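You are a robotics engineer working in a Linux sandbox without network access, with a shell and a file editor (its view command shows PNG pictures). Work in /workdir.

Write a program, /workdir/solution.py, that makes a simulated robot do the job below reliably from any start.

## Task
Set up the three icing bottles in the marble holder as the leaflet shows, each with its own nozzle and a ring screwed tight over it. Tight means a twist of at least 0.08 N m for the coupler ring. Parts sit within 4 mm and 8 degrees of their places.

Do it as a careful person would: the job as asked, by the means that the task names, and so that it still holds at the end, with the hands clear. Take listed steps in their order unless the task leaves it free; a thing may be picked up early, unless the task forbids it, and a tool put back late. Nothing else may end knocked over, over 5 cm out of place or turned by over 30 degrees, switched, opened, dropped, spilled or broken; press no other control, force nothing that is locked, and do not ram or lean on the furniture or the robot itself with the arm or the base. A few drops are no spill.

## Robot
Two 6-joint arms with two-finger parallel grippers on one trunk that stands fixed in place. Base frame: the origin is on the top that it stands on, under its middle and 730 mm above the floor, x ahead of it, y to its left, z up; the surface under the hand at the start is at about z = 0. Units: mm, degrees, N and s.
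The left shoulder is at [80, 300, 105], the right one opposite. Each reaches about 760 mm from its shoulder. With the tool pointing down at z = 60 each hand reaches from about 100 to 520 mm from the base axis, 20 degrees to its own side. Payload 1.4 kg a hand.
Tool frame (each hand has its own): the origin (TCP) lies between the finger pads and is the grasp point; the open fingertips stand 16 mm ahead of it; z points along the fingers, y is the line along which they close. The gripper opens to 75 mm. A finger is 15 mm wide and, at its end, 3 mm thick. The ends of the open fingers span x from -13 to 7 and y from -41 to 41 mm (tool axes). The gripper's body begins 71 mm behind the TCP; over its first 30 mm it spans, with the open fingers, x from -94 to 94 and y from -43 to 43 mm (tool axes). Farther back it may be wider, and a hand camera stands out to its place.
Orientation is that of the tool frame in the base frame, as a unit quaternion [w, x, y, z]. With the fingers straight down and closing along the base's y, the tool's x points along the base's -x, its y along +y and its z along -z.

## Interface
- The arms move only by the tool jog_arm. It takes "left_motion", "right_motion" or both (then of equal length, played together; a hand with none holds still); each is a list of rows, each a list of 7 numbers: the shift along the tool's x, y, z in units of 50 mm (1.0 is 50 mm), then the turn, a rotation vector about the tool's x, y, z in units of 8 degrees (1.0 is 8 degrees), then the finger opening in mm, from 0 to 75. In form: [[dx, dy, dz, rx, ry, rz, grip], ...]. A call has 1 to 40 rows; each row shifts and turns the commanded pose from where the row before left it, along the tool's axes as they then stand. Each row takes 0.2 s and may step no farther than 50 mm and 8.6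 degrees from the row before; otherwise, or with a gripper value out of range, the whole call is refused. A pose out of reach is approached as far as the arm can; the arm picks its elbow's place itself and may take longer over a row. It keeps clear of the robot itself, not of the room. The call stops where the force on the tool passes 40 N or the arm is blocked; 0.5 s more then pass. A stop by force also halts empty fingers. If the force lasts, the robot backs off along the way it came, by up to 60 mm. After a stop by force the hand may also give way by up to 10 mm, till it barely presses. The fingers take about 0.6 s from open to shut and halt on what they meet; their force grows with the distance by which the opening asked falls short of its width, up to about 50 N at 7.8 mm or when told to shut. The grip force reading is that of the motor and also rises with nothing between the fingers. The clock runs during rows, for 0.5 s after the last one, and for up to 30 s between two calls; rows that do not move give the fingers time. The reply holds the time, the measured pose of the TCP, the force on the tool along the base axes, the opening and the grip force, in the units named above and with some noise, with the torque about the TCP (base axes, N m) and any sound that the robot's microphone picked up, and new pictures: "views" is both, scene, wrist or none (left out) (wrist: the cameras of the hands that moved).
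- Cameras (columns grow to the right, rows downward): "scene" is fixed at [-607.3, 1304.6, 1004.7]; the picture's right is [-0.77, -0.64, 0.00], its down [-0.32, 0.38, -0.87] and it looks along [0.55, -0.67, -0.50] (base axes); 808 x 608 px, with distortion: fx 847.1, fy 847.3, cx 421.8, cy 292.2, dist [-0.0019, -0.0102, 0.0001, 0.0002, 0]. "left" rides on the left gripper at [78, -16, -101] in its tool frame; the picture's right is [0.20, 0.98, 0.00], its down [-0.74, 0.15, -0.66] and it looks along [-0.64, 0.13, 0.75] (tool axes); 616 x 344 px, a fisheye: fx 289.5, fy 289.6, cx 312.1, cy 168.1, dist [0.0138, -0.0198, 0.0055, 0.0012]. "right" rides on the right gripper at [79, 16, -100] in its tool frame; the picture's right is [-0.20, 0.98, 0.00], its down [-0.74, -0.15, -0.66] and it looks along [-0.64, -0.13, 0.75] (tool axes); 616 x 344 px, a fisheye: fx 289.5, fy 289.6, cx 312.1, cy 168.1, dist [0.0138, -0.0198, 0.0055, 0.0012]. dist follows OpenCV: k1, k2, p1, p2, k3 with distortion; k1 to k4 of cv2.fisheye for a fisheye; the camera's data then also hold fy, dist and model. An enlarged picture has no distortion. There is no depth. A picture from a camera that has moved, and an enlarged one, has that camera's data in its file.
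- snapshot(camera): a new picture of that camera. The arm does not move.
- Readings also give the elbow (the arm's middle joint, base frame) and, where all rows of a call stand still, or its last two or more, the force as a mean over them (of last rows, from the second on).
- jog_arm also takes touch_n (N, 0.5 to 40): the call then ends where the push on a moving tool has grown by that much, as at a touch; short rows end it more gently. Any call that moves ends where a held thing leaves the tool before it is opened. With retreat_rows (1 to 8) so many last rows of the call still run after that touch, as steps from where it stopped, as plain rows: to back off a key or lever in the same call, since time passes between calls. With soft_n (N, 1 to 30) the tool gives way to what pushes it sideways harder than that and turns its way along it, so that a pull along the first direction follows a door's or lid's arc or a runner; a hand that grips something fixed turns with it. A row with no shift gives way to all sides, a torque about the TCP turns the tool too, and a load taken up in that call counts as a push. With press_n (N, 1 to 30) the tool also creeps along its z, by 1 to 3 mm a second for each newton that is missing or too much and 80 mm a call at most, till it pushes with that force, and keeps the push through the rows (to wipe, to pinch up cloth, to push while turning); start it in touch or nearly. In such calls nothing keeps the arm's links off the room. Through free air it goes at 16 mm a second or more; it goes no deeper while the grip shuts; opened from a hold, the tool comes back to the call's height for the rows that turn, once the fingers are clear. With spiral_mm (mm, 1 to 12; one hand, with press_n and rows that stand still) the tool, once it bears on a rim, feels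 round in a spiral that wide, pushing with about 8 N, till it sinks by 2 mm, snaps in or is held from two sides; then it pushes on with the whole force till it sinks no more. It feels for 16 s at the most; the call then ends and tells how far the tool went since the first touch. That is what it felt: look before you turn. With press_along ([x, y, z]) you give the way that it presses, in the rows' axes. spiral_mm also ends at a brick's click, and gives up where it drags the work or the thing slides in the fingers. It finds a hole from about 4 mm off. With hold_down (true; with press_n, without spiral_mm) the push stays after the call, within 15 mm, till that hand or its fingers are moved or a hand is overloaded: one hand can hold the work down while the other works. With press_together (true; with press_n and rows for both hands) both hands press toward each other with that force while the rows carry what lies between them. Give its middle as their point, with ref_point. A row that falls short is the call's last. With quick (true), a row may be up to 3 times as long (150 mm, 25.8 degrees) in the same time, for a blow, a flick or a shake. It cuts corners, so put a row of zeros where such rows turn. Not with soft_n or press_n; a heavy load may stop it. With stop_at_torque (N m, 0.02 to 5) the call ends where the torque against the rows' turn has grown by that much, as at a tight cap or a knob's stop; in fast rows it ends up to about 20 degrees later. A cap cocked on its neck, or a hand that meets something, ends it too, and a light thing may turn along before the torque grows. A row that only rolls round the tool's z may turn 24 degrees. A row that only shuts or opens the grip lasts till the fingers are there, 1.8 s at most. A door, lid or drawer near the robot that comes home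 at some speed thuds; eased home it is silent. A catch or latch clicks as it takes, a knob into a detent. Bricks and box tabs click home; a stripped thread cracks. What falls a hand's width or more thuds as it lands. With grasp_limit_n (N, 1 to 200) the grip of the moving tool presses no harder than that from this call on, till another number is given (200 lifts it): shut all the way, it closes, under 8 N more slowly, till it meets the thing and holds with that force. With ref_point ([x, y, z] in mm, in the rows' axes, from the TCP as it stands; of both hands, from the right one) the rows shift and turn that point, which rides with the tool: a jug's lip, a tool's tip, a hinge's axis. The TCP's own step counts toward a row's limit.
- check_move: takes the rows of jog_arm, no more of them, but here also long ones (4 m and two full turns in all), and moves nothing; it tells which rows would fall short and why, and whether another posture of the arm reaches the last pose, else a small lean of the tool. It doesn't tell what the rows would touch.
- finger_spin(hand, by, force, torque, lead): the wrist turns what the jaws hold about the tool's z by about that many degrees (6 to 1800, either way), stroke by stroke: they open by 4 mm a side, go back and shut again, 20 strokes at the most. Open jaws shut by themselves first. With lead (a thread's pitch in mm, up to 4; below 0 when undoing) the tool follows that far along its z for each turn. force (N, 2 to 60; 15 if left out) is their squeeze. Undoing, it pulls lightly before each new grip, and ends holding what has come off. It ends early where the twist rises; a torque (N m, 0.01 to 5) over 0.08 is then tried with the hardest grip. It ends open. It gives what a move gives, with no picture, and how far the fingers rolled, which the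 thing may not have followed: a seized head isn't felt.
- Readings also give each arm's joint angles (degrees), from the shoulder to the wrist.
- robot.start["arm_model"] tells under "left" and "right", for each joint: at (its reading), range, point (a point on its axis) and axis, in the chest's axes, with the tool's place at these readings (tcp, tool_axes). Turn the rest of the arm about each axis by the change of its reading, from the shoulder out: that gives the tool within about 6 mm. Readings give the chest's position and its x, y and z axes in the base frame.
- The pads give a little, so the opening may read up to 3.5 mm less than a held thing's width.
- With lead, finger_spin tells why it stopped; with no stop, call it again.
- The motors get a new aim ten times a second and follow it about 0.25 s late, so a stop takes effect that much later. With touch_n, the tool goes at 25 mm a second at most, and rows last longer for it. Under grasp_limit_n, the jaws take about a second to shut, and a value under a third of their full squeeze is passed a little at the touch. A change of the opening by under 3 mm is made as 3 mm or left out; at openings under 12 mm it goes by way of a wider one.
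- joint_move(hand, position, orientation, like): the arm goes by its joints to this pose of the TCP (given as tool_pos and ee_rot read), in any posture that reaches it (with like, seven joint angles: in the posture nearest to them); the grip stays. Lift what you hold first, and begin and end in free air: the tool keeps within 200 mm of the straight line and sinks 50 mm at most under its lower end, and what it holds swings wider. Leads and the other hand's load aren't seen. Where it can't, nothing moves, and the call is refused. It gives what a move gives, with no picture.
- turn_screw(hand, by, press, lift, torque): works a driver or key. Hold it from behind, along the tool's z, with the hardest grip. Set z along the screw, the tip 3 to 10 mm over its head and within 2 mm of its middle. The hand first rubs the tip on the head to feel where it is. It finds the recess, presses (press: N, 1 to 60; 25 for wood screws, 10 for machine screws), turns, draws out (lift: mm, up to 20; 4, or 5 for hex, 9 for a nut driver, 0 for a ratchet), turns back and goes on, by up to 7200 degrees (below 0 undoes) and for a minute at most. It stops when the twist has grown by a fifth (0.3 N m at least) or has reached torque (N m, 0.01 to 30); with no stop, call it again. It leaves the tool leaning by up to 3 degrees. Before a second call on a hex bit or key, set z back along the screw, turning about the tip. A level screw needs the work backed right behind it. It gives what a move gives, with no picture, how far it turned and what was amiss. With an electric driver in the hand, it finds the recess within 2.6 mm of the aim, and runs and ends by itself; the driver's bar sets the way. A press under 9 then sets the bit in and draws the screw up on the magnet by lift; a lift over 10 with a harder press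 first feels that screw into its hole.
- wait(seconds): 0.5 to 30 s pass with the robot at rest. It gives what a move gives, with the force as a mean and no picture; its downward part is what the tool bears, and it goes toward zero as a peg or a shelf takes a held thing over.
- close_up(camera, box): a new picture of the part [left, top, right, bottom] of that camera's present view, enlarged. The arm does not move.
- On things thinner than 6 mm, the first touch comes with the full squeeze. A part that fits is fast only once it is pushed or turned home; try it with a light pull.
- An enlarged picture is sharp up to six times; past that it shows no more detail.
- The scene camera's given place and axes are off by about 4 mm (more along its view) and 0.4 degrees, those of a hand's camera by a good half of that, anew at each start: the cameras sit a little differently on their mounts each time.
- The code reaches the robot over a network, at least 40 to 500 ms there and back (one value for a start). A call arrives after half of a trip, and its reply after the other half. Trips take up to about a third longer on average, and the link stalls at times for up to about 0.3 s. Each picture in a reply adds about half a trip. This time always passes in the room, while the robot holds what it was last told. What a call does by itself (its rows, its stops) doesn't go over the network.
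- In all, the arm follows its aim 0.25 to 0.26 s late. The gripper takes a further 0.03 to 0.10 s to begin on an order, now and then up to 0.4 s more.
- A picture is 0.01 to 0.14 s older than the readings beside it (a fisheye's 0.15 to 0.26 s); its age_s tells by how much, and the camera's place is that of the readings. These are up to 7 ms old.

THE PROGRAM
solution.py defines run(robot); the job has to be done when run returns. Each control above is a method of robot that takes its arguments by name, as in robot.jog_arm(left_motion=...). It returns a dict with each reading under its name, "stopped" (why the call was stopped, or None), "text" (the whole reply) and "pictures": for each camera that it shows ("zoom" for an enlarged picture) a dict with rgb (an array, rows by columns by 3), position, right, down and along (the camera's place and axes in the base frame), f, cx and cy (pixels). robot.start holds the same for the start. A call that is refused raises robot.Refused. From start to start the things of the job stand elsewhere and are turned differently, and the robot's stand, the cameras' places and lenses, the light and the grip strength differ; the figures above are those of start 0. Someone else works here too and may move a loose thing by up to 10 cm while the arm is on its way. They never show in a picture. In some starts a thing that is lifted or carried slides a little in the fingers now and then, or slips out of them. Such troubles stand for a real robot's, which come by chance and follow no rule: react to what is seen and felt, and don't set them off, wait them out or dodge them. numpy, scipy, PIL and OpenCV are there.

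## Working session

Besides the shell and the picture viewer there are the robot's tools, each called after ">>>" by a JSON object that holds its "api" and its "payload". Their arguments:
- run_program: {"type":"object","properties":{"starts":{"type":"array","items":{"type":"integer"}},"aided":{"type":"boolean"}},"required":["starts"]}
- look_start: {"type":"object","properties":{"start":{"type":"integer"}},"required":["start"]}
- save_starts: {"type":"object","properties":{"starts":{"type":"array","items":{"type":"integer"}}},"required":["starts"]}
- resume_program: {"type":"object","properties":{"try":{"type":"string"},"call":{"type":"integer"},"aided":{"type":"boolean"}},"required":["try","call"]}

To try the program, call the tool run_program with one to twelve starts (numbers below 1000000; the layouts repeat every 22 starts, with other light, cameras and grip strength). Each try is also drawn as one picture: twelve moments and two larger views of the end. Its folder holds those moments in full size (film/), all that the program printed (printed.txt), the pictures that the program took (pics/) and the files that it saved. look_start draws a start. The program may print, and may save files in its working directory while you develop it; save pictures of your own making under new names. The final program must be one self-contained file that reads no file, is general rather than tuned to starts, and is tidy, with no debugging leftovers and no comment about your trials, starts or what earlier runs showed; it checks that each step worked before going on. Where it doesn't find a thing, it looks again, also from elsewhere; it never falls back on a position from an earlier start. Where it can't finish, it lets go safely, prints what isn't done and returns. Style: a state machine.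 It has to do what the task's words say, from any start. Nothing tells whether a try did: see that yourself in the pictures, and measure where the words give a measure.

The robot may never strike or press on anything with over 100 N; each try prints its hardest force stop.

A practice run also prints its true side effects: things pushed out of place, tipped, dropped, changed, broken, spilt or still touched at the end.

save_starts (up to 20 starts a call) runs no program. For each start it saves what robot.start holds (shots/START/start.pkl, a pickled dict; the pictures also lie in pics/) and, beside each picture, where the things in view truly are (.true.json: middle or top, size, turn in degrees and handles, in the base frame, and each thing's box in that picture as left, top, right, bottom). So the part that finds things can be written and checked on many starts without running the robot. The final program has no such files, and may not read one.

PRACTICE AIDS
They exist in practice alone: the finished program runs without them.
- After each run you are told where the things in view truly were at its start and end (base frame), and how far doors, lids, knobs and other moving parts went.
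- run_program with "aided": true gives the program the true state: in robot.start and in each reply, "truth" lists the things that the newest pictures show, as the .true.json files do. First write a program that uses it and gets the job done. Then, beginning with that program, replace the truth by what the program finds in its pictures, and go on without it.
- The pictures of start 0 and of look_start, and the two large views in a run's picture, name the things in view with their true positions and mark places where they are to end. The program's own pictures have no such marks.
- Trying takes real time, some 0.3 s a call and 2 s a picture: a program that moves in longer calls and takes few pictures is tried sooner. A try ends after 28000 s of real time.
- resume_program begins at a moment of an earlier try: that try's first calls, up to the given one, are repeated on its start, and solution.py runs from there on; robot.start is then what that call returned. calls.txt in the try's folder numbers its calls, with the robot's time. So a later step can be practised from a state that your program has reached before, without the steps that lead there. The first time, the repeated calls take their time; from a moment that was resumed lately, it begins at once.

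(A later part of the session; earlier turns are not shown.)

```bash
cd /workdir; cat src/p5_belief.py src/p8_world.py
```

```text
# -------------------------------------------------------------------------------- belief

# Trust in a thing's place: it goes up with each look that shows the thing, and down with each miss.
MISSING, DOUBTFUL, KNOWN, CHECKED = range(4)


class Belief:
    """A Kalman filter over all that is known by sight: things, cameras and joint errors."""

    def __init__(self):
        self.unknowns, self.spread = [], np.zeros((0, 0))

    def update(self, levers, spread, surprise, information):
        """Takes in a pose that was fitted with this spread as its prior."""
        reach = self.spread @ levers.T
        steps = reach @ np.linalg.solve(spread, surprise)
        gained = reach @ np.linalg.solve(np.eye(6) + information @ spread, information) @ reach.T
        self.spread -= (gained + gained.T) / 2
        for unknown in self.unknowns:
            value, step = unknown.value, steps[unknown.slot]
            unknown.value = nudged(value, step) if value.ndim == 2 else value + step


class Unknown:
    """Six numbers of the belief: a pose, or an angle for each joint."""

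    def __init__(self, belief, value, spread):
        self.belief, self.slot = belief, slice(len(belief.spread), len(belief.spread) + 6)
        belief.unknowns.append(self)
        belief.spread = np.pad(belief.spread, (0, 6))
        self.reset(value, spread)

    def reset(self, value, spread, keep=0.0):
        self.value = value
        self.belief.spread[self.slot] *= keep
        self.belief.spread[:, self.slot] *= keep
        self.belief.spread[self.slot, self.slot] += spread


class Body(Unknown):
    """A pose in the base frame, or in the frame of what carries it: an arm or another body."""

    def __init__(self, belief, value, spread, carrier=None):
        super().__init__(belief, value, spread)
        self.carrier = carrier

    @property
    def pose(self):
        return self.carrier.pose @ self.value if self.carrier else self.value

    def levers(self, point):
        """How a frame that rides on this body at the point moves with each number of the belief."""
        rows = self.carrier.levers(point) if self.carrier else np.zeros((6, len(self.belief.spread)))
        axes = self.carrier.pose[:3, :3] if self.carrier else np.eye(3)
        swing = np.cross(axes.T, point - self.pose[:3, 3]).T
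        rows[:, self.slot] = np.block([[axes, swing], [np.zeros((3, 3)), axes]])
        return rows


class Thing(Body):
    def __init__(self, belief, name, shape):
        super().__init__(belief, frame(), doubt(1, 1))
        self.name, self.kind, self.shape = name, name.split()[-1], shape
        self.trust = MISSING
        self.last_known = None  # its pose when it was last trusted
        self.vain_looks = 0     # looks for it since then
        self.fallen = False     # whether it may lie any way up
        self.pocket = None      # the colour of the pocket that it is set up in

    @property
    def found(self):
        return self.trust > MISSING

    @property
    def middle(self):
        return apply(self.pose, self.shape.middle)

    def put(self, value, spread, carrier=None, trust=KNOWN):
        self.reset(value, spread)
        self.carrier, self.trust = carrier, trust


# --------------------------------------------------------------------------------- world

# Shares of a thing's outline that must fit: to follow it, to find a faint thing, to find any other.
GOOD_MATCH, FAINT_MATCH, SURE_MATCH = .55, .66, .8
ENOUGH_SHOWN, FAIRLY_SHOWN, WELL_SHOWN = .25, .4, .6
GOOD_PAINT, MOST_SURPRISE = .4, 7.0
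# How far a part can be from the middle of its seat.
SEAT_PLAY = {"bottle": doubt((.5, .5, .2), (.3, .3, 1.5)), "nozzle": doubt((.8, .8, .3), .7),
             "ring": doubt((.5, .5, .8), 1.5)}


def resting(mm, degrees, askew=0.0, lever=np.zeros(3)):
    """How unsure the pose of a thing on the table is; what has fallen may lie more or less askew."""
    return doubt((mm, mm, max(2 * askew, .3)), (*[max(4 * askew, .2)] * 2, degrees), lever)


class World:
    """The arms, the things of the job, and what the cameras tell of them."""

    def __init__(self, robot):
        self.robot, self.belief, self.random = robot, Belief(), np.random.default_rng(0)
        self.arms = [Arm(robot, name, self.belief) for name in SIDES]
        self.pictures = robot.start["pictures"]
        self.scene = Body(self.belief, reported_pose(self.pictures["scene"]), doubt(5, .45))
        self.holder = Thing(self.belief, "holder", HOLDER)
        self.leaflet = Thing(self.belief, "leaflet", LEAFLET)
        self.parts = [Thing(self.belief, name, shape) for name, shape in (
            [(f"{paint} bottle", shape) for paint, shape in BOTTLES.items()] + [("ring", RING)] * 3
            + [(f"{paint} nozzle", shape) for paint, shape in sorted(NOZZLES.items())])]
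        self.things = [self.holder, self.leaflet] + self.parts
        self.table = np.zeros(MAP_XY.shape[:2], bool)       # where bare table has been seen
        self.searched = np.zeros(MAP_XY.shape[:2])          # how well each place has been looked at
        self.probe = Thing(self.belief, "probe", RING)      # stands in for a thing to try a pose

    def stack(self, pocket):
        return [part for part in self.parts if pocket and part.pocket == pocket]

    def complete(self, pocket):
        return len(self.stack(pocket)) == len(SEAT_HEIGHT)

    def base(self, kind, pocket):
        """What a part rests on in a pocket, and its place on that; for a ring, before screwing."""
        if kind == "bottle" or not self.stack(pocket):
            return self.holder, frame((POCKET_X[pocket], POCKET_Y, POCKET_FLOOR + SEAT_HEIGHT[kind]))
        return self.stack(pocket)[0], frame(SEAT_HEIGHT[kind] * UP)

    def seat(self, kind, pocket):
        base, place = self.base(kind, pocket)
        return base.pose @ place

    def lose(self, thing):
        """Forgets where a thing is, but for the place to begin the search at."""
        for part in self.parts:
            if part.carrier is thing and thing is not self.holder:
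                self.lose(part)
        self.distrust(thing)
        thing.put(thing.pose, doubt(1, 1), trust=MISSING)
        thing.pocket = None
        self.searched[:] = 0

    @staticmethod
    def distrust(thing):
        if thing.trust >= KNOWN:
            thing.trust, thing.last_known, thing.vain_looks = DOUBTFUL, thing.pose, 0

    def miss(self, thing):
        if thing.trust == CHECKED:
            thing.trust = KNOWN
        elif thing.trust == KNOWN:
            self.distrust(thing)
        else:
            self.lose(thing)

    def at_seat(self, part, pocket):
        return norm((part.pose - self.seat(part.kind, pocket))[:3, 3]) < 35

    def next_parts(self, pocket):
        """The loose parts that may go into a pocket next; one that sits askew there comes alone."""
        names = (f"{pocket} bottle", f"{NOZZLE_FOR[pocket]} nozzle", "ring", None)
        parts = [part for part in self.parts
                 if part.name == names[len(self.stack(pocket))] and part.found and not part.pocket]
        return [part for part in parts if self.at_seat(part, pocket)] or parts

    def adopt(self, part, pocket):
        """Counts a part as set up if it sits on its seat; a ring may be at any depth of its thread."""
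        base, place = self.base(part.kind, pocket)
        off = inv(base.pose @ place) @ part.pose
        sunk = np.clip(-off[2, 3], 0, THREAD_DEPTH if part.kind == "ring" else 0)
        if norm(off[:3, 3] + sunk * UP) > 3.5 or lean(off) > 7 * DEG:
            return False
        part.put(place @ frame(-sunk * UP), SEAT_PLAY[part.kind], base)
        part.pocket = pocket
        return True

    def others(self, *left_out):
        return [(thing.shape, thing.pose) for thing in self.things
                if thing.found and thing not in left_out]

    def blocks(self, *left_out):
        return [block.moved(pose) for shape, pose in self.others(*left_out) for block in shape.blocks]

    def space_at(self, points, *left_out, fixed=FIXTURES):
        """How far the points are from the nearest thing or fixed part of the robot."""
        return np.min([block.distance(points) for block in self.blocks(*left_out) + fixed], 0)

    def room(self, arm, gap, left_out=()):
        """An arm's free space while the other arm is parked."""
        load = next((part for part in self.parts if part.carrier is arm and part not in left_out), None)
        return Room(arm, self.blocks(load, *left_out), gap, load, self.table_edges())

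    def bare_places(self):
        bare = blur(self.table, 8)[::5, ::5] > .85
        return np.c_[MAP_XY[::5, ::5][bare], np.zeros(bare.sum())]

    def table_edges(self):
        """Lines around what has been seen of the table, and around the robot that stands on it."""
        places = np.vstack([self.bare_places()] + [block.pose[:3, 3] for block in FIXTURES])
        return ConvexHull(places[:, :2]).equations

    def free_spots(self, part):
        """Roomy places on the table, handy for one arm, the other or both, to set a part down."""
        points = self.bare_places()
        free = self.space_at(points + 5 * UP, part)
        upright, *tipped = RESTS[part.kind][:1 if lean(part.pose) < 30 * DEG else 3]
        headings = (0, 30, 60) if part.kind == "bottle" else (0,)
        rests = [turned(2, angle * DEG) @ upright for angle in headings]
        rests += [turned(2, angle * DEG) @ rest for rest in tipped[:1] for angle in range(0, 360, 90)]
        rests += tipped[1:] if part.kind == "ring" else []
        spots, merit = [], 1.5 * np.minimum(free, 110) - 2 * exposure(points, self.table_edges())
        for sides in ((1,), (-1,), (1, -1)):
            score = np.where(free > (85 if tipped else 50), merit, -np.inf)
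            score -= np.mean([np.abs(norm(points - foot(side), axis=1) - 380) for side in sides], 0)
            for _ in range(2 if tipped else 3):
                if np.isfinite(score).any():
                    spot = points[score.argmax()]
                    score[norm(points - spot, axis=1) < 90] = -np.inf
                    x, y, _ = spot - foot(sides[0])
                    spots += [centred(turned(2, np.arctan2(y, x)) @ rest, part.shape.middle, spot)
                              for rest in rests]
        return spots

    # ---- pictures

    def locate(self, view):
        """Brings a view's pose, and the robot in it, up to date with the belief."""
        shapes, balls = [], [MAST_BALLS]
        for arm in self.arms:
            if view.camera is arm.camera:
                shapes += [(shape, arm.pose @ frame((0, way * arm.gap / 2, 0)))
                           for way, shape in FINGERS.items()] + [(PALM, arm.pose)]
            else:
                balls.append(arm_balls(arm.side, arm.joints, arm.gap))
        view.locate(view.camera.pose, shapes, np.vstack(balls))
        return view

    def hand_view(self, arm):
        arm.jog([arm.aim], views="wrist")
        arm.forget_play()
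        return self.locate(View(arm.camera, arm.reply["pictures"][arm.name]))

    def scene_view(self):
        return self.locate(View(self.scene, self.robot.snapshot(camera="scene")["pictures"]["scene"]))

    def close_view(self, point, radius):
        """The scene camera's enlarged picture of what is around a point, if it has that in view."""
        whole = View(self.scene, self.pictures["scene"])
        middle = whole.project(point)
        if not whole.within(middle):
            return None
        half = whole.size * np.clip(radius / whole.pixel_size(point) / whole.size[1], 1 / 12, .49)
        middle = np.clip(middle, half, whole.size - 1 - half)
        box = np.r_[middle - half, middle + half].astype(int).tolist()
        picture = self.robot.close_up(camera="scene", box=box)["pictures"]["zoom"]
        lens = inv(reported_pose(self.pictures["scene"])) @ reported_pose(picture)
        scale = min(1, norm(point - whole.eye) / picture["f"] / .6)
        return self.locate(View(self.scene, picture, lens, scale))

    # ---- measuring

    def prior(self, view, thing):
        """How the thing's pose in the view depends on the belief, and how unsure that pose is."""
        point = thing.pose[:3, 3]
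        levers = thing.levers(point) - view.camera.levers(point)
        blur_mm = (6 if thing.shape is LEAFLET else .3) + .5 * view.pixel_size(point)
        floor = doubt(blur_mm, blur_mm / thing.shape.radius / DEG)
        return levers, levers @ self.belief.spread @ levers.T + floor

    def sight(self, view, thing, others):
        spread = self.prior(view, thing)[1]
        sighting = measure(view, thing.shape, thing.pose, spread, others)
        sighting.paint = paint_share(view, thing.shape, sighting.pose, others)
        step = offset(sighting.pose, thing.pose)
        sighting.surprise = np.sqrt(step @ np.linalg.solve(spread, step))
        return sighting

    def accept(self, view, thing, sighting):
        step = offset(sighting.pose, thing.pose)
        self.belief.update(*self.prior(view, thing), step, sighting.information)
        self.locate(view)

    def observe(self, view, thing, telling=WELL_SHOWN):
        """Measures a thing where it should be, and says whether it is there.

        Says None if it does not fit but less than the telling share of it could show."""
        if not view.resolves(thing.shape, thing.pose[:3, 3]):
            return None
        sighting = self.sight(view, thing, self.others(thing))
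        if sighting.shown < ENOUGH_SHOWN:
            return None
        needed = GOOD_MATCH if sighting.paint > GOOD_PAINT else SURE_MATCH
        if sighting.match < needed or sighting.surprise > MOST_SURPRISE:
            return False if sighting.shown > telling else None
        if view.camera is not self.scene and (thing.pocket or self.convincing(view, thing, sighting)):
            thing.trust = min(thing.trust + 1, CHECKED)
        self.accept(view, thing, sighting)
        return True

    def find_mount(self, view, arm):
        """Learns how the camera sits on the hand from where it shows the open fingers."""
        self.probe.shape = OPEN_FINGERS
        self.probe.put(frame(), doubt(.1, .1), arm)
        view.locate(arm.camera.pose)
        sighting = self.sight(view, self.probe, [(PALM, arm.pose)])
        if sighting.match > GOOD_MATCH:
            self.accept(view, self.probe, sighting)
        self.locate(view)

    def rests(self, thing):
        """Ways for a thing to rest, and how askew it may be: the longer it is missed, the odder."""
        if not thing.fallen:
            return [(frame(), 0)]
        ways = [(rest, 1) for rest in RESTS[thing.kind]]
        # A small outline fits too much else when it may lie at any angle, so that comes last.
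        if thing.vain_looks > (12 if thing.kind == "bottle" else 100):
            for tilt, roll in self.random.uniform((15, 0), (110, 90), (3, 2)) * DEG:
                propped = turned(1, tilt) @ turned(2, roll)
                ways.append((frame(-apply(propped, thing.shape.points)[:, 2].min() * UP) @ propped, 4))
        return ways

    def guesses(self, view, thing):
        """Resting poses, with their spread, at which the view shows something like the thing."""
        found = [] if thing.last_known is None else [(thing.last_known, resting(10, 10, thing.fallen))]
        if thing.shape.spots:
            return found + [(pose, resting(10, 3)) for pose in spot_poses(view, thing.shape, 14)]
        heart = thing.shape.solids[0].points.mean(0)
        floors = (0, HOLDER_TOP) if thing.fallen and thing.vain_looks > 5 else (0,)
        for floor, (rest, askew) in itertools.product(floors, self.rests(thing)):
            lying = abs(rest[2, 2]) < .99
            degrees = 15 if lying else 26 if thing.kind == "bottle" else 3
            for place in self.patches(view, thing, floor, apply(rest, heart)[2])[:3 if lying else 10]:
                for angle in range(0, 360, 45 if lying else 360):
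                    pose = centred(turned(2, angle * DEG) @ rest, heart, place)
                    found.append((pose, resting(10, degrees, askew, pose[:3, 3] - place)))
        return found

    def patches(self, view, thing, floor, height):
        """Places on a floor over which, at this height, the view shows the thing's colour."""
        solid = thing.shape.solids[0]
        faint = solid.paint == "silver"
        clear = view.uncovered(self.others(thing, self.holder if floor else None))
        clear = cv2.erode(clear, np.ones((5, 5)))
        plan = view.plan(clear * view.mask("detail" if faint else solid.paint), floor + height)
        places = peaks(plan, np.ptp(solid.points[:, 0]), .05, 150)
        places = np.c_[places, np.full(len(places), floor)]
        return [place for place in places[self.possible(places, height, thing)]
                if view.resolves(thing.shape, place)
                and (floor or not faint or table_share(view, thing.shape, frame(place), clear) > .7)]

    def possible(self, places, height, *left_out):
        """Which places are within reach, free at this height, and on the table or the holder."""
        near = np.min([norm(places - foot(arm.side), axis=-1) for arm in self.arms], 0) < 800
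        free = self.space_at(places + height * UP, *left_out, fixed=POSTS)
        borne = (places[..., 2] == 0) | (HOLDER.blocks[0].moved(self.holder.pose).distance(places) < 5)
        return near & (free > 4) & borne

    def rivals(self, thing, pose):
        """The other parts that are believed to be where the thing would be at this pose."""
        return [part for part in self.parts
                if part.found and part is not thing and (not part.pocket or part.kind == thing.kind)
                and norm(part.middle - apply(pose, thing.shape.middle)) < 20]

    def convincing(self, view, thing, sighting):
        paint, on_table = thing.shape.solids[0].paint, sighting.pose[2, 3] < 25
        needed = FAINT_MATCH if on_table and paint in ("silver", "paper") else SURE_MATCH
        if (sighting.shown < (FAIRLY_SHOWN if thing.shape.spots else WELL_SHOWN)
                or sighting.match < needed or sighting.paint < GOOD_PAINT
                or any(part.trust >= KNOWN for part in self.rivals(thing, sighting.pose))):
            return False
        # Much else is grey or black, but not with bare table all round it.
        if on_table and paint in ("silver", "black"):
            return table_share(view, thing.shape, sighting.pose, view.uncovered(self.others(thing))) > .8
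        return True

    def discover(self, view, thing):
        """Looks over the whole view for a thing whose place is not known."""
        self.probe.shape, found = thing.shape, []
        for guess, spread in self.guesses(view, thing):
            self.probe.put(guess, spread)
            sighting = self.sight(view, self.probe, self.others(thing))
            if view.resolves(thing.shape, guess[:3, 3]) and self.convincing(view, thing, sighting):
                # Edges that have the expected contrast say more than edges of any kind.
                telling = 1 + .25 * thing.shape.outline(sighting.pose, view.eye)[:, 5].any(1).mean()
                found.append((sighting.match * sighting.shown**.2 * telling, guess, spread, sighting))
        if found:
            _, guess, spread, sighting = max(found, key=lambda item: item[0])
            # The guess came from this same view, so it says nothing of where on the table it is.
            angle = heading(sighting.pose @ inv(guess))
            guess = centred(turned(2, angle) @ guess, np.zeros(3), sighting.pose[:3, 3] * (1, 1, 0))
            thing.put(guess, spread + resting(300, 60), trust=DOUBTFUL)
            self.accept(view, thing, refine(view, thing.shape, sighting.pose, guess,
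                                            self.prior(view, thing)[1], self.others(thing)))
            for part in self.rivals(thing, thing.pose):
                self.lose(part)
        return bool(found)

    def study(self, view):
        """Checks all known things in a view and looks for the others.  Returns what it saw."""
        verdicts = {thing: self.observe(view, thing) for thing in self.things
                    if thing.found and not isinstance(thing.carrier, Arm)}
        for thing in self.things:
            # A part that is set up moves with what it sits on, so that has to show for it to be missed.
            if verdicts.get(thing) is False and (not thing.pocket or verdicts.get(thing.carrier)):
                self.miss(thing)
            if not thing.found:
                self.discover(view, thing)
        clear = view.uncovered(self.others())
        self.table |= view.plan(clear * view.mask("table"), 0) > .5
        distance = norm(np.dstack([MAP_XY, 0 * self.table]) - view.eye, axis=-1)
        self.searched += view.plan(clear, 0) * np.clip(2 - distance / view.focal[0], 0, 1)
        return verdicts

    def unsearched(self, last_pose, spread):
        """Some places where a missing thing may be: near the table seen so far, and little looked at."""
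        places = np.dstack([MAP_XY, 0 * self.table])[::5, ::5]
        weight = np.exp(-2 * self.searched[::5, ::5]) * np.minimum(blur(self.table[::5, ::5], 4), .3)**2
        weight = (weight + 1e-6) * self.possible(places, 5)
        around, spread = ((300, 0), 400) if last_pose is None else (last_pose[:2, 3], spread)
        weight *= np.exp(-norm(places[..., :2] - around, axis=-1) / spread)
        return self.random.choice(places.reshape(-1, 3), 80, p=weight.ravel() / weight.sum())
```

```bash
cd /workdir; cat src/p9_job.py
```

```text
# ----------------------------------------------------------------------------------- job

MOST_SETBACKS, MOST_LOOKS = 16, 20      # in a row, without getting a step further
GONE_AFTER = 160                        # looks in vain, after which the job goes on without a part
# Heights over its seat by which a part goes down; it is lined up at the first.
DESCENT = {"bottle": (35, 20, 0), "nozzle": (19, 0), "ring": (54, 38, 18, 7, 0)}
GUIDED = {"bottle": 10, "nozzle": 4, "ring": 13}    # from this height a part slides home by itself
# Shifts along and across the pads at which a part that has caught on a rim is tried again.
ASIDE = ((1.2, 0), (-1.2, 0), (2.2, 0), (.5, 1.2), (.5, -1.2), (-2.2, 0), (1.8, 1), (1.8, -1))
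LEEWAY = {"bottle": 1.5, "nozzle": 2.5, "ring": 1}  # the scale of those shifts
TIGHT_TORQUE = .2       # N m; well over the 0.08 asked for, since the reading is rough


def in_fingers(pose, loose=1.0):
    """How unsure a held part's pose is: it can slide between the pads and swing about them, and
    a bottle that is held by its neck can twist."""
    by_neck = apply(inv(pose), PINCH)[2] > NECK_HEIGHT
    twist = np.r_[0, 0, 0, pose[:3, 2]] * by_neck * 7 * DEG
    mm, degrees = loose * np.array([(2.5, .5, 2.5), (1.5, 5, 1.5)])
    return doubt(mm, degrees, pose[:3, 3] - PINCH) + np.outer(twist, twist)


class Job:
    """The state machine.  Each state is a method that returns the next state."""

    def __init__(self, robot):
        self.robot, self.world = robot, World(robot)
        self.troubles = (Setback, robot.Refused)
        self.pocket = None      # the colour of the pocket being worked on
        self.move = None        # the transfer under way
        self.hold = None        # how its part was taken up: its pose in the tool frame
        self.jams = 0           # how often it did not go in from this hold
        self.strokes = None     # the screwing under way
        self.tight = set()      # pockets whose ring is tight
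        self.calibrated = False
        self.setbacks = 0       # since the last step that was done

    def run(self):
        state = self.raise_hands
        while state:
            try:
                state = state()
            except self.troubles as trouble:
                print(f"Setback in {state.__name__}: {trouble}")
                self.setbacks += 1
                state = self.recover if self.setbacks < MOST_SETBACKS else self.give_up

    # ---- common moves

    def go(self, arm, joints):
        for other in self.world.arms:
            if other is not arm:
                self.park(other)
        arm.travel(self.world.room(arm, arm.gap).route(joints))

    def go_to(self, arm, pose, pivot=PINCH):
        joints, leans = arm.solve(pose[None], apply(pose, pivot)[None], 35 * DEG, DEG)
        if np.isinf(leans[0]):
            raise Setback(f"the {arm.name} arm does not reach its place")
        self.go(arm, joints[0])

    def park(self, arm):
        if np.abs(arm.joints - parked(arm.side)).max() > 6 * DEG:
            arm.travel(self.world.room(arm, arm.gap).route(parked(arm.side)))

    def look_at(self, points, distance, arms=None):
        """Takes the hand that sees the points best to where it does, and returns its view."""
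        score, joints, arm = max(((*viewpoint(self.world, arm, points, distance), arm)
                                  for arm in arms or self.world.arms), key=lambda option: option[0])
        if score <= 0:
            raise Setback("no hand can look there")
        arm.viewpoints.append(joints)
        self.go(arm, joints)
        return self.world.hand_view(arm)

    def unsure(self):
        parts = [part for part in self.world.parts if part.found or part.vain_looks < GONE_AFTER]
        return [thing for thing in [self.world.holder] + parts if thing.trust < KNOWN]

    def held(self):
        return next((part for part in self.world.parts if isinstance(part.carrier, Arm)), None)

    # ---- finding things

    def raise_hands(self):
        for arm in self.world.arms:
            self.world.find_mount(self.world.hand_view(arm), arm)
            arm.travel([*arm.line(frame(170 * UP) @ arm.pose), parked(arm.side)])
        return self.search

    def survey(self):
        """Looks over the table with the scene camera, piece by piece."""
        world = self.world
        world.study(world.scene_view())
        for x, y in itertools.product((180, 540), (0, 400, -400)):
            if not all(thing.found for thing in world.things):
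                view = world.close_view(np.array([x, y, 20]), 250)
                if view:
                    world.study(view)

    def calibrate(self):
        world = self.world
        for arm in world.arms:
            for distance in (380, 300, 240):
                world.study(self.look_at(apply(world.holder.pose, HOLDER.points), distance, [arm]))
                if not world.holder.found:
                    return self.search
        self.calibrated = True
        return self.search

    def search(self):
        world = self.world
        vain = Counter()
        for look in range(MOST_LOOKS):
            if world.holder.found and not self.calibrated:
                return self.calibrate
            if not self.unsure():
                return self.choose
            thing = self.unsure()[0]
            thing.vain_looks += 1
            if thing.found:
                world.study(self.look_at(thing.middle[None], 170 + 1.2 * thing.shape.radius))
                vain[thing] += 1
                if thing.trust == DOUBTFUL and vain[thing] % 4 == 0:
                    world.lose(thing)
            elif look % 6 == (0 if thing.last_known is None else 3):
                self.survey()
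            else:
                thing.fallen |= look > (8 if thing.last_known is None else 1) and thing in world.parts
                world.study(self.look_at(world.unsearched(thing.last_known, 60 + 40 * look), 300))
        raise Setback("not found: " + ", ".join(thing.name for thing in self.unsure()))

    # ---- moving a part

    def choose(self):
        world = self.world
        if self.unsure():
            return self.search
        if self.held():
            return self.replan
        for pocket in POCKET_X:
            while any(world.adopt(part, pocket) for part in world.next_parts(pocket)):
                self.tight.discard(pocket)
        self.tight = set(filter(world.complete, self.tight))
        pockets = [pocket for pocket in POCKET_X
                   if pocket not in self.tight and (world.complete(pocket) or world.next_parts(pocket))]
        pockets.sort(key=lambda pocket: -min(
            norm(world.seat("bottle", pocket)[:3, 3] - foot(side)) for side in SIDES.values()))
        if not pockets:
            return self.inspect
        for self.pocket in pockets:
            if world.complete(self.pocket):
                return self.engage
        # The leaflet's steps go in their order, unless a part turns out to be stuck.
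        steps = {pocket: len(world.stack(pocket)) for pocket in pockets}
        for self.pocket in sorted(pockets, key=steps.get):
            if steps[self.pocket] == min(steps.values()) or self.setbacks > MOST_SETBACKS // 2:
                self.move = cheapest(plan_transfer(world, part, self.pocket)
                                     for part in world.next_parts(self.pocket))
                if np.isfinite(self.move.cost):
                    return self.approach
        if hemmed_in(world, self.move.part):
            return self.drag_clear
        raise Setback(f"no hand can bring the {self.move.part.name} to its place")

    def drag_clear(self):
        """Slides a part away from what it lies against, so that the fingers fit round it."""
        world, part = self.world, self.move.part
        visit, way = plan_drag(world, part)
        arm = visit.arm
        self.go_to(arm, visit.tool(drag_place(part, way), 1))
        arm.check_way(visit.tool(drag_place(part, way)))
        arm.set_grip(visit.grip.opening)
        for share in (.4, .1):
            if world.study(world.hand_view(arm))[part] is False:
                raise Setback(f"the {part.name} is not where it was")
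            arm.settle(visit.tool(drag_place(part, way), share), within=1 + 7 * share)
        arm.follow(arm.line(visit.tool(drag_place(part, way))), 5)
        arm.set_grip(0, visit.grip.force)
        arm.follow(arm.line(frame(way) @ visit.tool(drag_place(part, way))), 5)
        arm.set_grip(visit.grip.opening)
        part.put(frame(way) @ part.pose, resting(20, 30))
        raise Setback(f"the {part.name} could not be taken where it lay")

    def replan(self):
        """Goes on with a part that is still held, or sets it down to take it anew."""
        held = self.held()
        hold = replace(self.move.pick.grip, pose=inv(held.value), width=held.carrier.gap)
        due = held in self.world.next_parts(self.pocket)
        for set_down in (self.jams > 1 or not due, not due):
            move = plan_transfer(self.world, held, self.pocket, hold, set_down)
            if np.isfinite(move.cost):
                self.move = move
                return self.carry
        return self.put_down

    def approach(self):
        world, part, pick = self.world, self.move.part, self.move.pick
        arm, planned = pick.arm, part.pose
        self.go_to(arm, pick.tool(planned, 1))
        arm.set_grip(pick.grip.opening)
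        if world.study(world.hand_view(arm))[part] is False:
            raise Setback(f"the {part.name} is not where it was")
        if self.unsure() or norm((part.pose - planned)[:3, 3]) > 12:
            return self.choose
        arm.check_way(pick.tool(part.pose))
        arm.settle(pick.tool(part.pose, .4), within=4)
        if not world.observe(world.hand_view(arm), part):
            raise Setback(f"the {part.name} is not where it was")
        arm.settle(pick.tool(part.pose, .1), within=2.5)
        arm.settle(pick.tool(part.pose))
        return self.grasp

    def check_hold(self):
        grip, arm = self.move.pick.grip, self.move.pick.arm
        if not grip.width - 5 < arm.gap < grip.width + 3:
            raise Setback(f"the {self.move.part.name} is not held well: the opening is {arm.gap} mm")

    def measure_hold(self):
        """Looks how the part sits in the fingers.  Returns the view."""
        world, part = self.world, self.move.part
        view = world.hand_view(self.move.pick.arm)
        self.check_hold()
        part.reset(self.hold, in_fingers(self.hold))
        if not world.observe(view, part) or norm(apply(part.value @ inv(self.hold), PINCH) - PINCH) > 7:
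            self.find_in_fingers(view, part)
        return view

    def find_in_fingers(self, view, part):
        """Looks for a part that has slid far along its axis or swung about the pads."""
        world, before, found = self.world, part.value, []
        for slide, swing in itertools.product((0, .25, .5, .75), (0, 30, -30, 60, -60)):
            guess = (frame(PINCH, turn(1, swing * DEG)) @ frame(-PINCH) @ before
                     @ frame(-slide * part.shape.radius * UP))
            part.reset(guess, in_fingers(guess, 2))
            sighting = world.sight(view, part, world.others(part))
            if sighting.shown > ENOUGH_SHOWN and sighting.match > FAINT_MATCH:
                found.append((sighting.match, inv(part.carrier.pose) @ sighting.pose))
        _, self.hold = max(found, key=lambda item: item[0], default=(0, before))
        part.reset(self.hold, in_fingers(self.hold))

    def grasp(self):
        part, pick = self.move.part, self.move.pick
        pick.arm.set_grip(0, pick.grip.force)
        self.check_hold()
        self.hold, self.jams = inv(pick.grip.pose), 0
        part.put(self.hold, in_fingers(self.hold), pick.arm)
        pick.arm.travel(pick.arm.line(frame(40 * UP) @ pick.arm.pose), 12)
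        self.measure_hold()
        return self.carry

    def over_target(self, height):
        """The tool's pose that has the held part so high over its target, and the pivot for it."""
        move = self.move
        if move.pocket:
            move.target = self.world.seat(move.part.kind, move.pocket)
        hold = move.part.value
        return frame(height * UP) @ move.target @ move.place.spin @ inv(hold), hold[:3, 3]

    def check_seat(self, view):
        """Measures the holder and all that is set up in it."""
        world = self.world
        verdicts = [world.observe(view, world.holder, ENOUGH_SHOWN)]
        verdicts += [world.observe(view, part, FAIRLY_SHOWN) for part in world.parts if part.pocket]
        if False in verdicts and not any(verdicts):
            world.distrust(world.holder)
            raise Setback("the holder is not where it was")

    def carry(self):
        self.go_to(self.move.place.arm, *self.over_target(self.move.place.way[2] + 12))
        self.check_seat(self.measure_hold())
        return self.insert

    def insert(self):
        move, arm = self.move, self.move.place.arm
        first, *heights = DESCENT[move.part.kind] if move.pocket else (20, 0)
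        for _ in range(3):
            arm.settle(*self.over_target(first))
            self.check_seat(self.measure_hold())
            pose, pivot = self.over_target(first)
            if norm((apply(pose, pivot) - apply(arm.pose, pivot))[:2]) < 1.5:
                break
        guided = GUIDED[move.part.kind] if move.pocket else first
        for height in heights:
            if self.lower(height, ASIDE if move.pocket else ()) > max(height + 5, guided):
                self.jams += 1
                raise Setback(f"the {move.part.name} does not go down")
        return self.release

    def lower(self, height, retries):
        """Lowers the held part; where it catches on a rim, lifts it and tries a little aside.

        Returns the height that it got to, or infinity if it has caught and shifted in the fingers.
        Having dropped past a rim counts in its favour."""
        arm = self.move.place.arm
        width, leeway = arm.gap, LEEWAY[self.move.part.kind] * (-1)**self.jams

        def joints(level, shift=0 * UP):
            pose, pivot = self.over_target(level)
            return arm.line(frame(shift) @ pose, pivot)[-1]

        arm.follow(arm.line(*self.over_target(height - 1.5)), 6)
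        rim = reached = self.held_height()
        for along, across in retries:
            if reached < height + 2.5:
                break
            if abs(arm.gap - width) > 1:
                return np.inf
            above, closing = self.held_height() + 4, arm.pose[:3, 1]
            shift = (along * np.cross(UP, closing) + across * closing) * leeway
            arm.follow([joints(above), joints(above, shift), joints(height - 2, shift),
                        joints(height - 2, -shift), joints(height - 2)], 3)
            reached = self.held_height()
            if reached < rim - 5:
                reached -= 3
        return reached

    def held_height(self):
        self.check_hold()
        return (self.move.part.pose - self.move.target)[2, 3]

    def release(self):
        move, part, arm = self.move, self.move.part, self.move.place.arm
        arm.set_grip(min(move.pick.grip.width + 18, move.pick.grip.opening))
        if move.pocket:
            base, place = self.world.base(part.kind, move.pocket)
            part.put(place, doubt(2, 4), base)
        else:
            part.put(move.target, resting(12, 8))
            self.world.distrust(part)
        part.fallen = True
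        arm.travel(arm.line(frame(move.place.way) @ arm.pose), 12)
        return self.verify if move.pocket else self.search

    def shows_seated(self, part, arm):
        """Whether the part is seen on its seat, from where the hand is or else from elsewhere."""
        world = self.world
        for look in range(3):
            view = self.look_at(part.middle[None], 200) if look else world.hand_view(arm)
            for thing in dict.fromkeys((world.holder, part.carrier)):
                world.observe(view, thing)
            if world.observe(view, part) and world.adopt(part, self.pocket):
                return True
        part.put(part.pose, doubt(3, 6))
        part.pocket = None
        world.distrust(part)
        return False

    def verify(self):
        if not self.shows_seated(self.move.part, self.move.place.arm):
            raise Setback(f"the {self.move.part.name} does not sit in its place")
        self.setbacks = 0
        return self.choose

    # ---- screwing

    @property
    def ring(self):
        return next(part for part in self.world.stack(self.pocket) if part.kind == "ring")

    def engage(self):
        self.strokes = plan_strokes(self.world, self.ring)
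        visit = self.strokes.visit
        self.go_to(visit.arm, visit.tool(self.ring.pose, 1))
        visit.arm.set_grip(visit.grip.opening)
        for share in (.5, 0):
            self.check_seat(self.world.hand_view(visit.arm))
            visit.arm.settle(visit.tool(self.ring.pose, share), within=1.2 + 4 * share)
        return self.tighten

    def swing(self, start, end):
        """Joint positions that take the hand round the ring from one angle to another."""
        visit, axis = self.strokes.visit, self.ring.carrier.pose @ frame(self.ring.value[2, 3] * UP)
        poses = visit.tool(axis @ turned(2, np.linspace(start, end, 16)))
        joints, leans = visit.arm.solve(poses, poses[:, :3, 3] + poses[:, :3, :3] @ PINCH, 20 * DEG, .5 * DEG)
        if np.isinf(leans).any():
            raise Setback(f"the {visit.arm.name} arm does not reach round the ring")
        return joints

    def stroke(self, angle, start, end, **options):
        """Swings the open hand from its angle to the start, grips the ring and turns it.

        Returns the angle that it got to, and whether the twist stopped it."""
        arm, grip, ring = self.strokes.visit.arm, self.strokes.visit.grip, self.ring
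        arm.travel(self.swing(angle, start))
        arm.set_grip(0, grip.force)
        if abs(arm.gap - grip.width) > 4:
            raise Setback(f"the ring is not held well: the opening is {arm.gap} mm")
        before = arm.pose
        stopped = arm.follow(self.swing(start, end), 26, **options)
        angle = start + offset(arm.pose, before)[5]
        if stopped:
            arm.follow(self.swing(angle, angle + np.sign(end - start) * 9 * DEG), 8)
        arm.set_grip(grip.opening)
        risen = (angle - start) / (2 * np.pi) / THREAD_TURNS * THREAD_DEPTH
        loose = SEAT_HEIGHT["ring"]
        ring.value[2, 3] = np.clip(ring.value[2, 3] + risen, loose - THREAD_DEPTH, loose)
        return angle, bool(stopped)

    def let_go_of_ring(self, angle):
        """Draws the open hand back and measures how far down its thread the ring is."""
        arm, ring = self.strokes.visit.arm, self.ring
        arm.travel(self.swing(angle, 0))
        arm.travel(arm.line(frame(.5 * self.strokes.visit.way) @ arm.pose), 16)
        ring.reset(ring.value, doubt((.5, .5, 3), 3))
        if not self.shows_seated(ring, arm):
            raise Setback(f"the ring does not sit on the {self.pocket} bottle")
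        return SEAT_HEIGHT["ring"] - ring.value[2, 3]

    def tighten(self):
        """Turns the ring clockwise until a fresh stroke is stopped by its twist at once."""
        back, forth = self.strokes.back, self.strokes.forth
        done, angle, stops = 0.0, 0.0, 0
        while done < 2 * np.pi * (THREAD_TURNS + 1.5) and not (stops > 1 and back - angle < 25 * DEG):
            angle, stopped = self.stroke(angle, back, forth, stop_at_torque=TIGHT_TORQUE)
            done, stops = done + back - angle, stops + 1 if stopped else 0
        depth = self.let_go_of_ring(angle)
        if stops < 2:
            raise Setback(f"the ring on the {self.pocket} bottle does not get tight")
        if depth < THREAD_DEPTH - 3:
            return self.unscrew
        self.tight.add(self.pocket)
        self.setbacks = 0
        return self.choose

    def unscrew(self):
        """Turns back a ring that binds before it is home, so that its thread can take anew."""
        visit, back, forth = self.strokes.visit, self.strokes.back, self.strokes.forth
        visit.arm.settle(visit.tool(self.ring.pose))
        angle = 0.0
        for _ in range(int(2.5 * np.pi / (back - forth)) + 1):
            angle, _ = self.stroke(angle, forth, back)
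        self.let_go_of_ring(angle)
        raise Setback(f"the ring on the {self.pocket} bottle bound before it was home")

    # ---- setbacks and ending

    def still_holds(self, arm):
        """Whether a hand bears its part, rather than having lost it or let it slide to the table."""
        world, part = self.world, self.held()
        if not part or part.carrier is not arm:
            return False
        if arm.gap > 10:
            self.find_in_fingers(world.hand_view(arm), part)
            if lean(part.pose) > 10 * DEG or part.pose[2, 3] > 6:
                return True
        part.fallen = True
        world.lose(part)
        return False

    def recover(self):
        """Finds out what the hands hold, and takes them up out of the way."""
        for arm in self.world.arms:
            arm.jog([arm.aim] * 3)
            if not self.still_holds(arm) and arm.grip == 0:
                arm.set_grip(min(max(arm.gap, 30) + 18, WIDE_OPEN))
            if arm.pose[2, 3] < 200:
                arm.travel(arm.line(frame(50 * UP) @ arm.pose), 12)
        part = self.move and self.move.part
        if part and not part.pocket and part is not self.held():
            if part.carrier:
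                self.world.lose(part)
            else:
                self.world.distrust(part)
        return self.search

    def inspect(self):
        world = self.world
        middles = [world.holder.middle] + [part.middle for part in world.parts if part.pocket]
        world.study(self.look_at(np.array(middles), 260))
        return self.search if self.unsure() else self.finish

    def put_down(self):
        """Lays what is held on a free place, as nearly upright as the hand can, and lets go."""
        world, part = self.world, self.held()
        arm, tool = part.carrier, plan_laying(world, part)
        self.go_to(arm, frame(50 * UP) @ tool)
        arm.follow(arm.line(tool), 6)
        arm.set_grip(min(arm.gap + 25, WIDE_OPEN))
        part.fallen = True
        world.lose(part)
        arm.travel(arm.line(frame(50 * UP) @ tool), 12)
        return self.search

    def give_up(self):
        with suppress(*self.troubles):
            if self.held():
                self.put_down()
        for arm in self.world.arms:
            with suppress(*self.troubles):
                if arm.grip == 0:
                    arm.set_grip(min(arm.gap + 18, WIDE_OPEN))
        return self.finish

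    def finish(self):
        for arm in self.world.arms:
            with suppress(*self.troubles):
                self.park(arm)
        for pocket in POCKET_X:
            count = len(self.world.stack(pocket))
            steps = ["the bottle is not in the holder", "its nozzle is not on", "its ring is not on"][count:]
            if steps or pocket not in self.tight:
                print(f"Not done, {pocket}: " + ", ".join(steps or ["its ring is not tight"]))


def run(robot):
    Job(robot).run()
```

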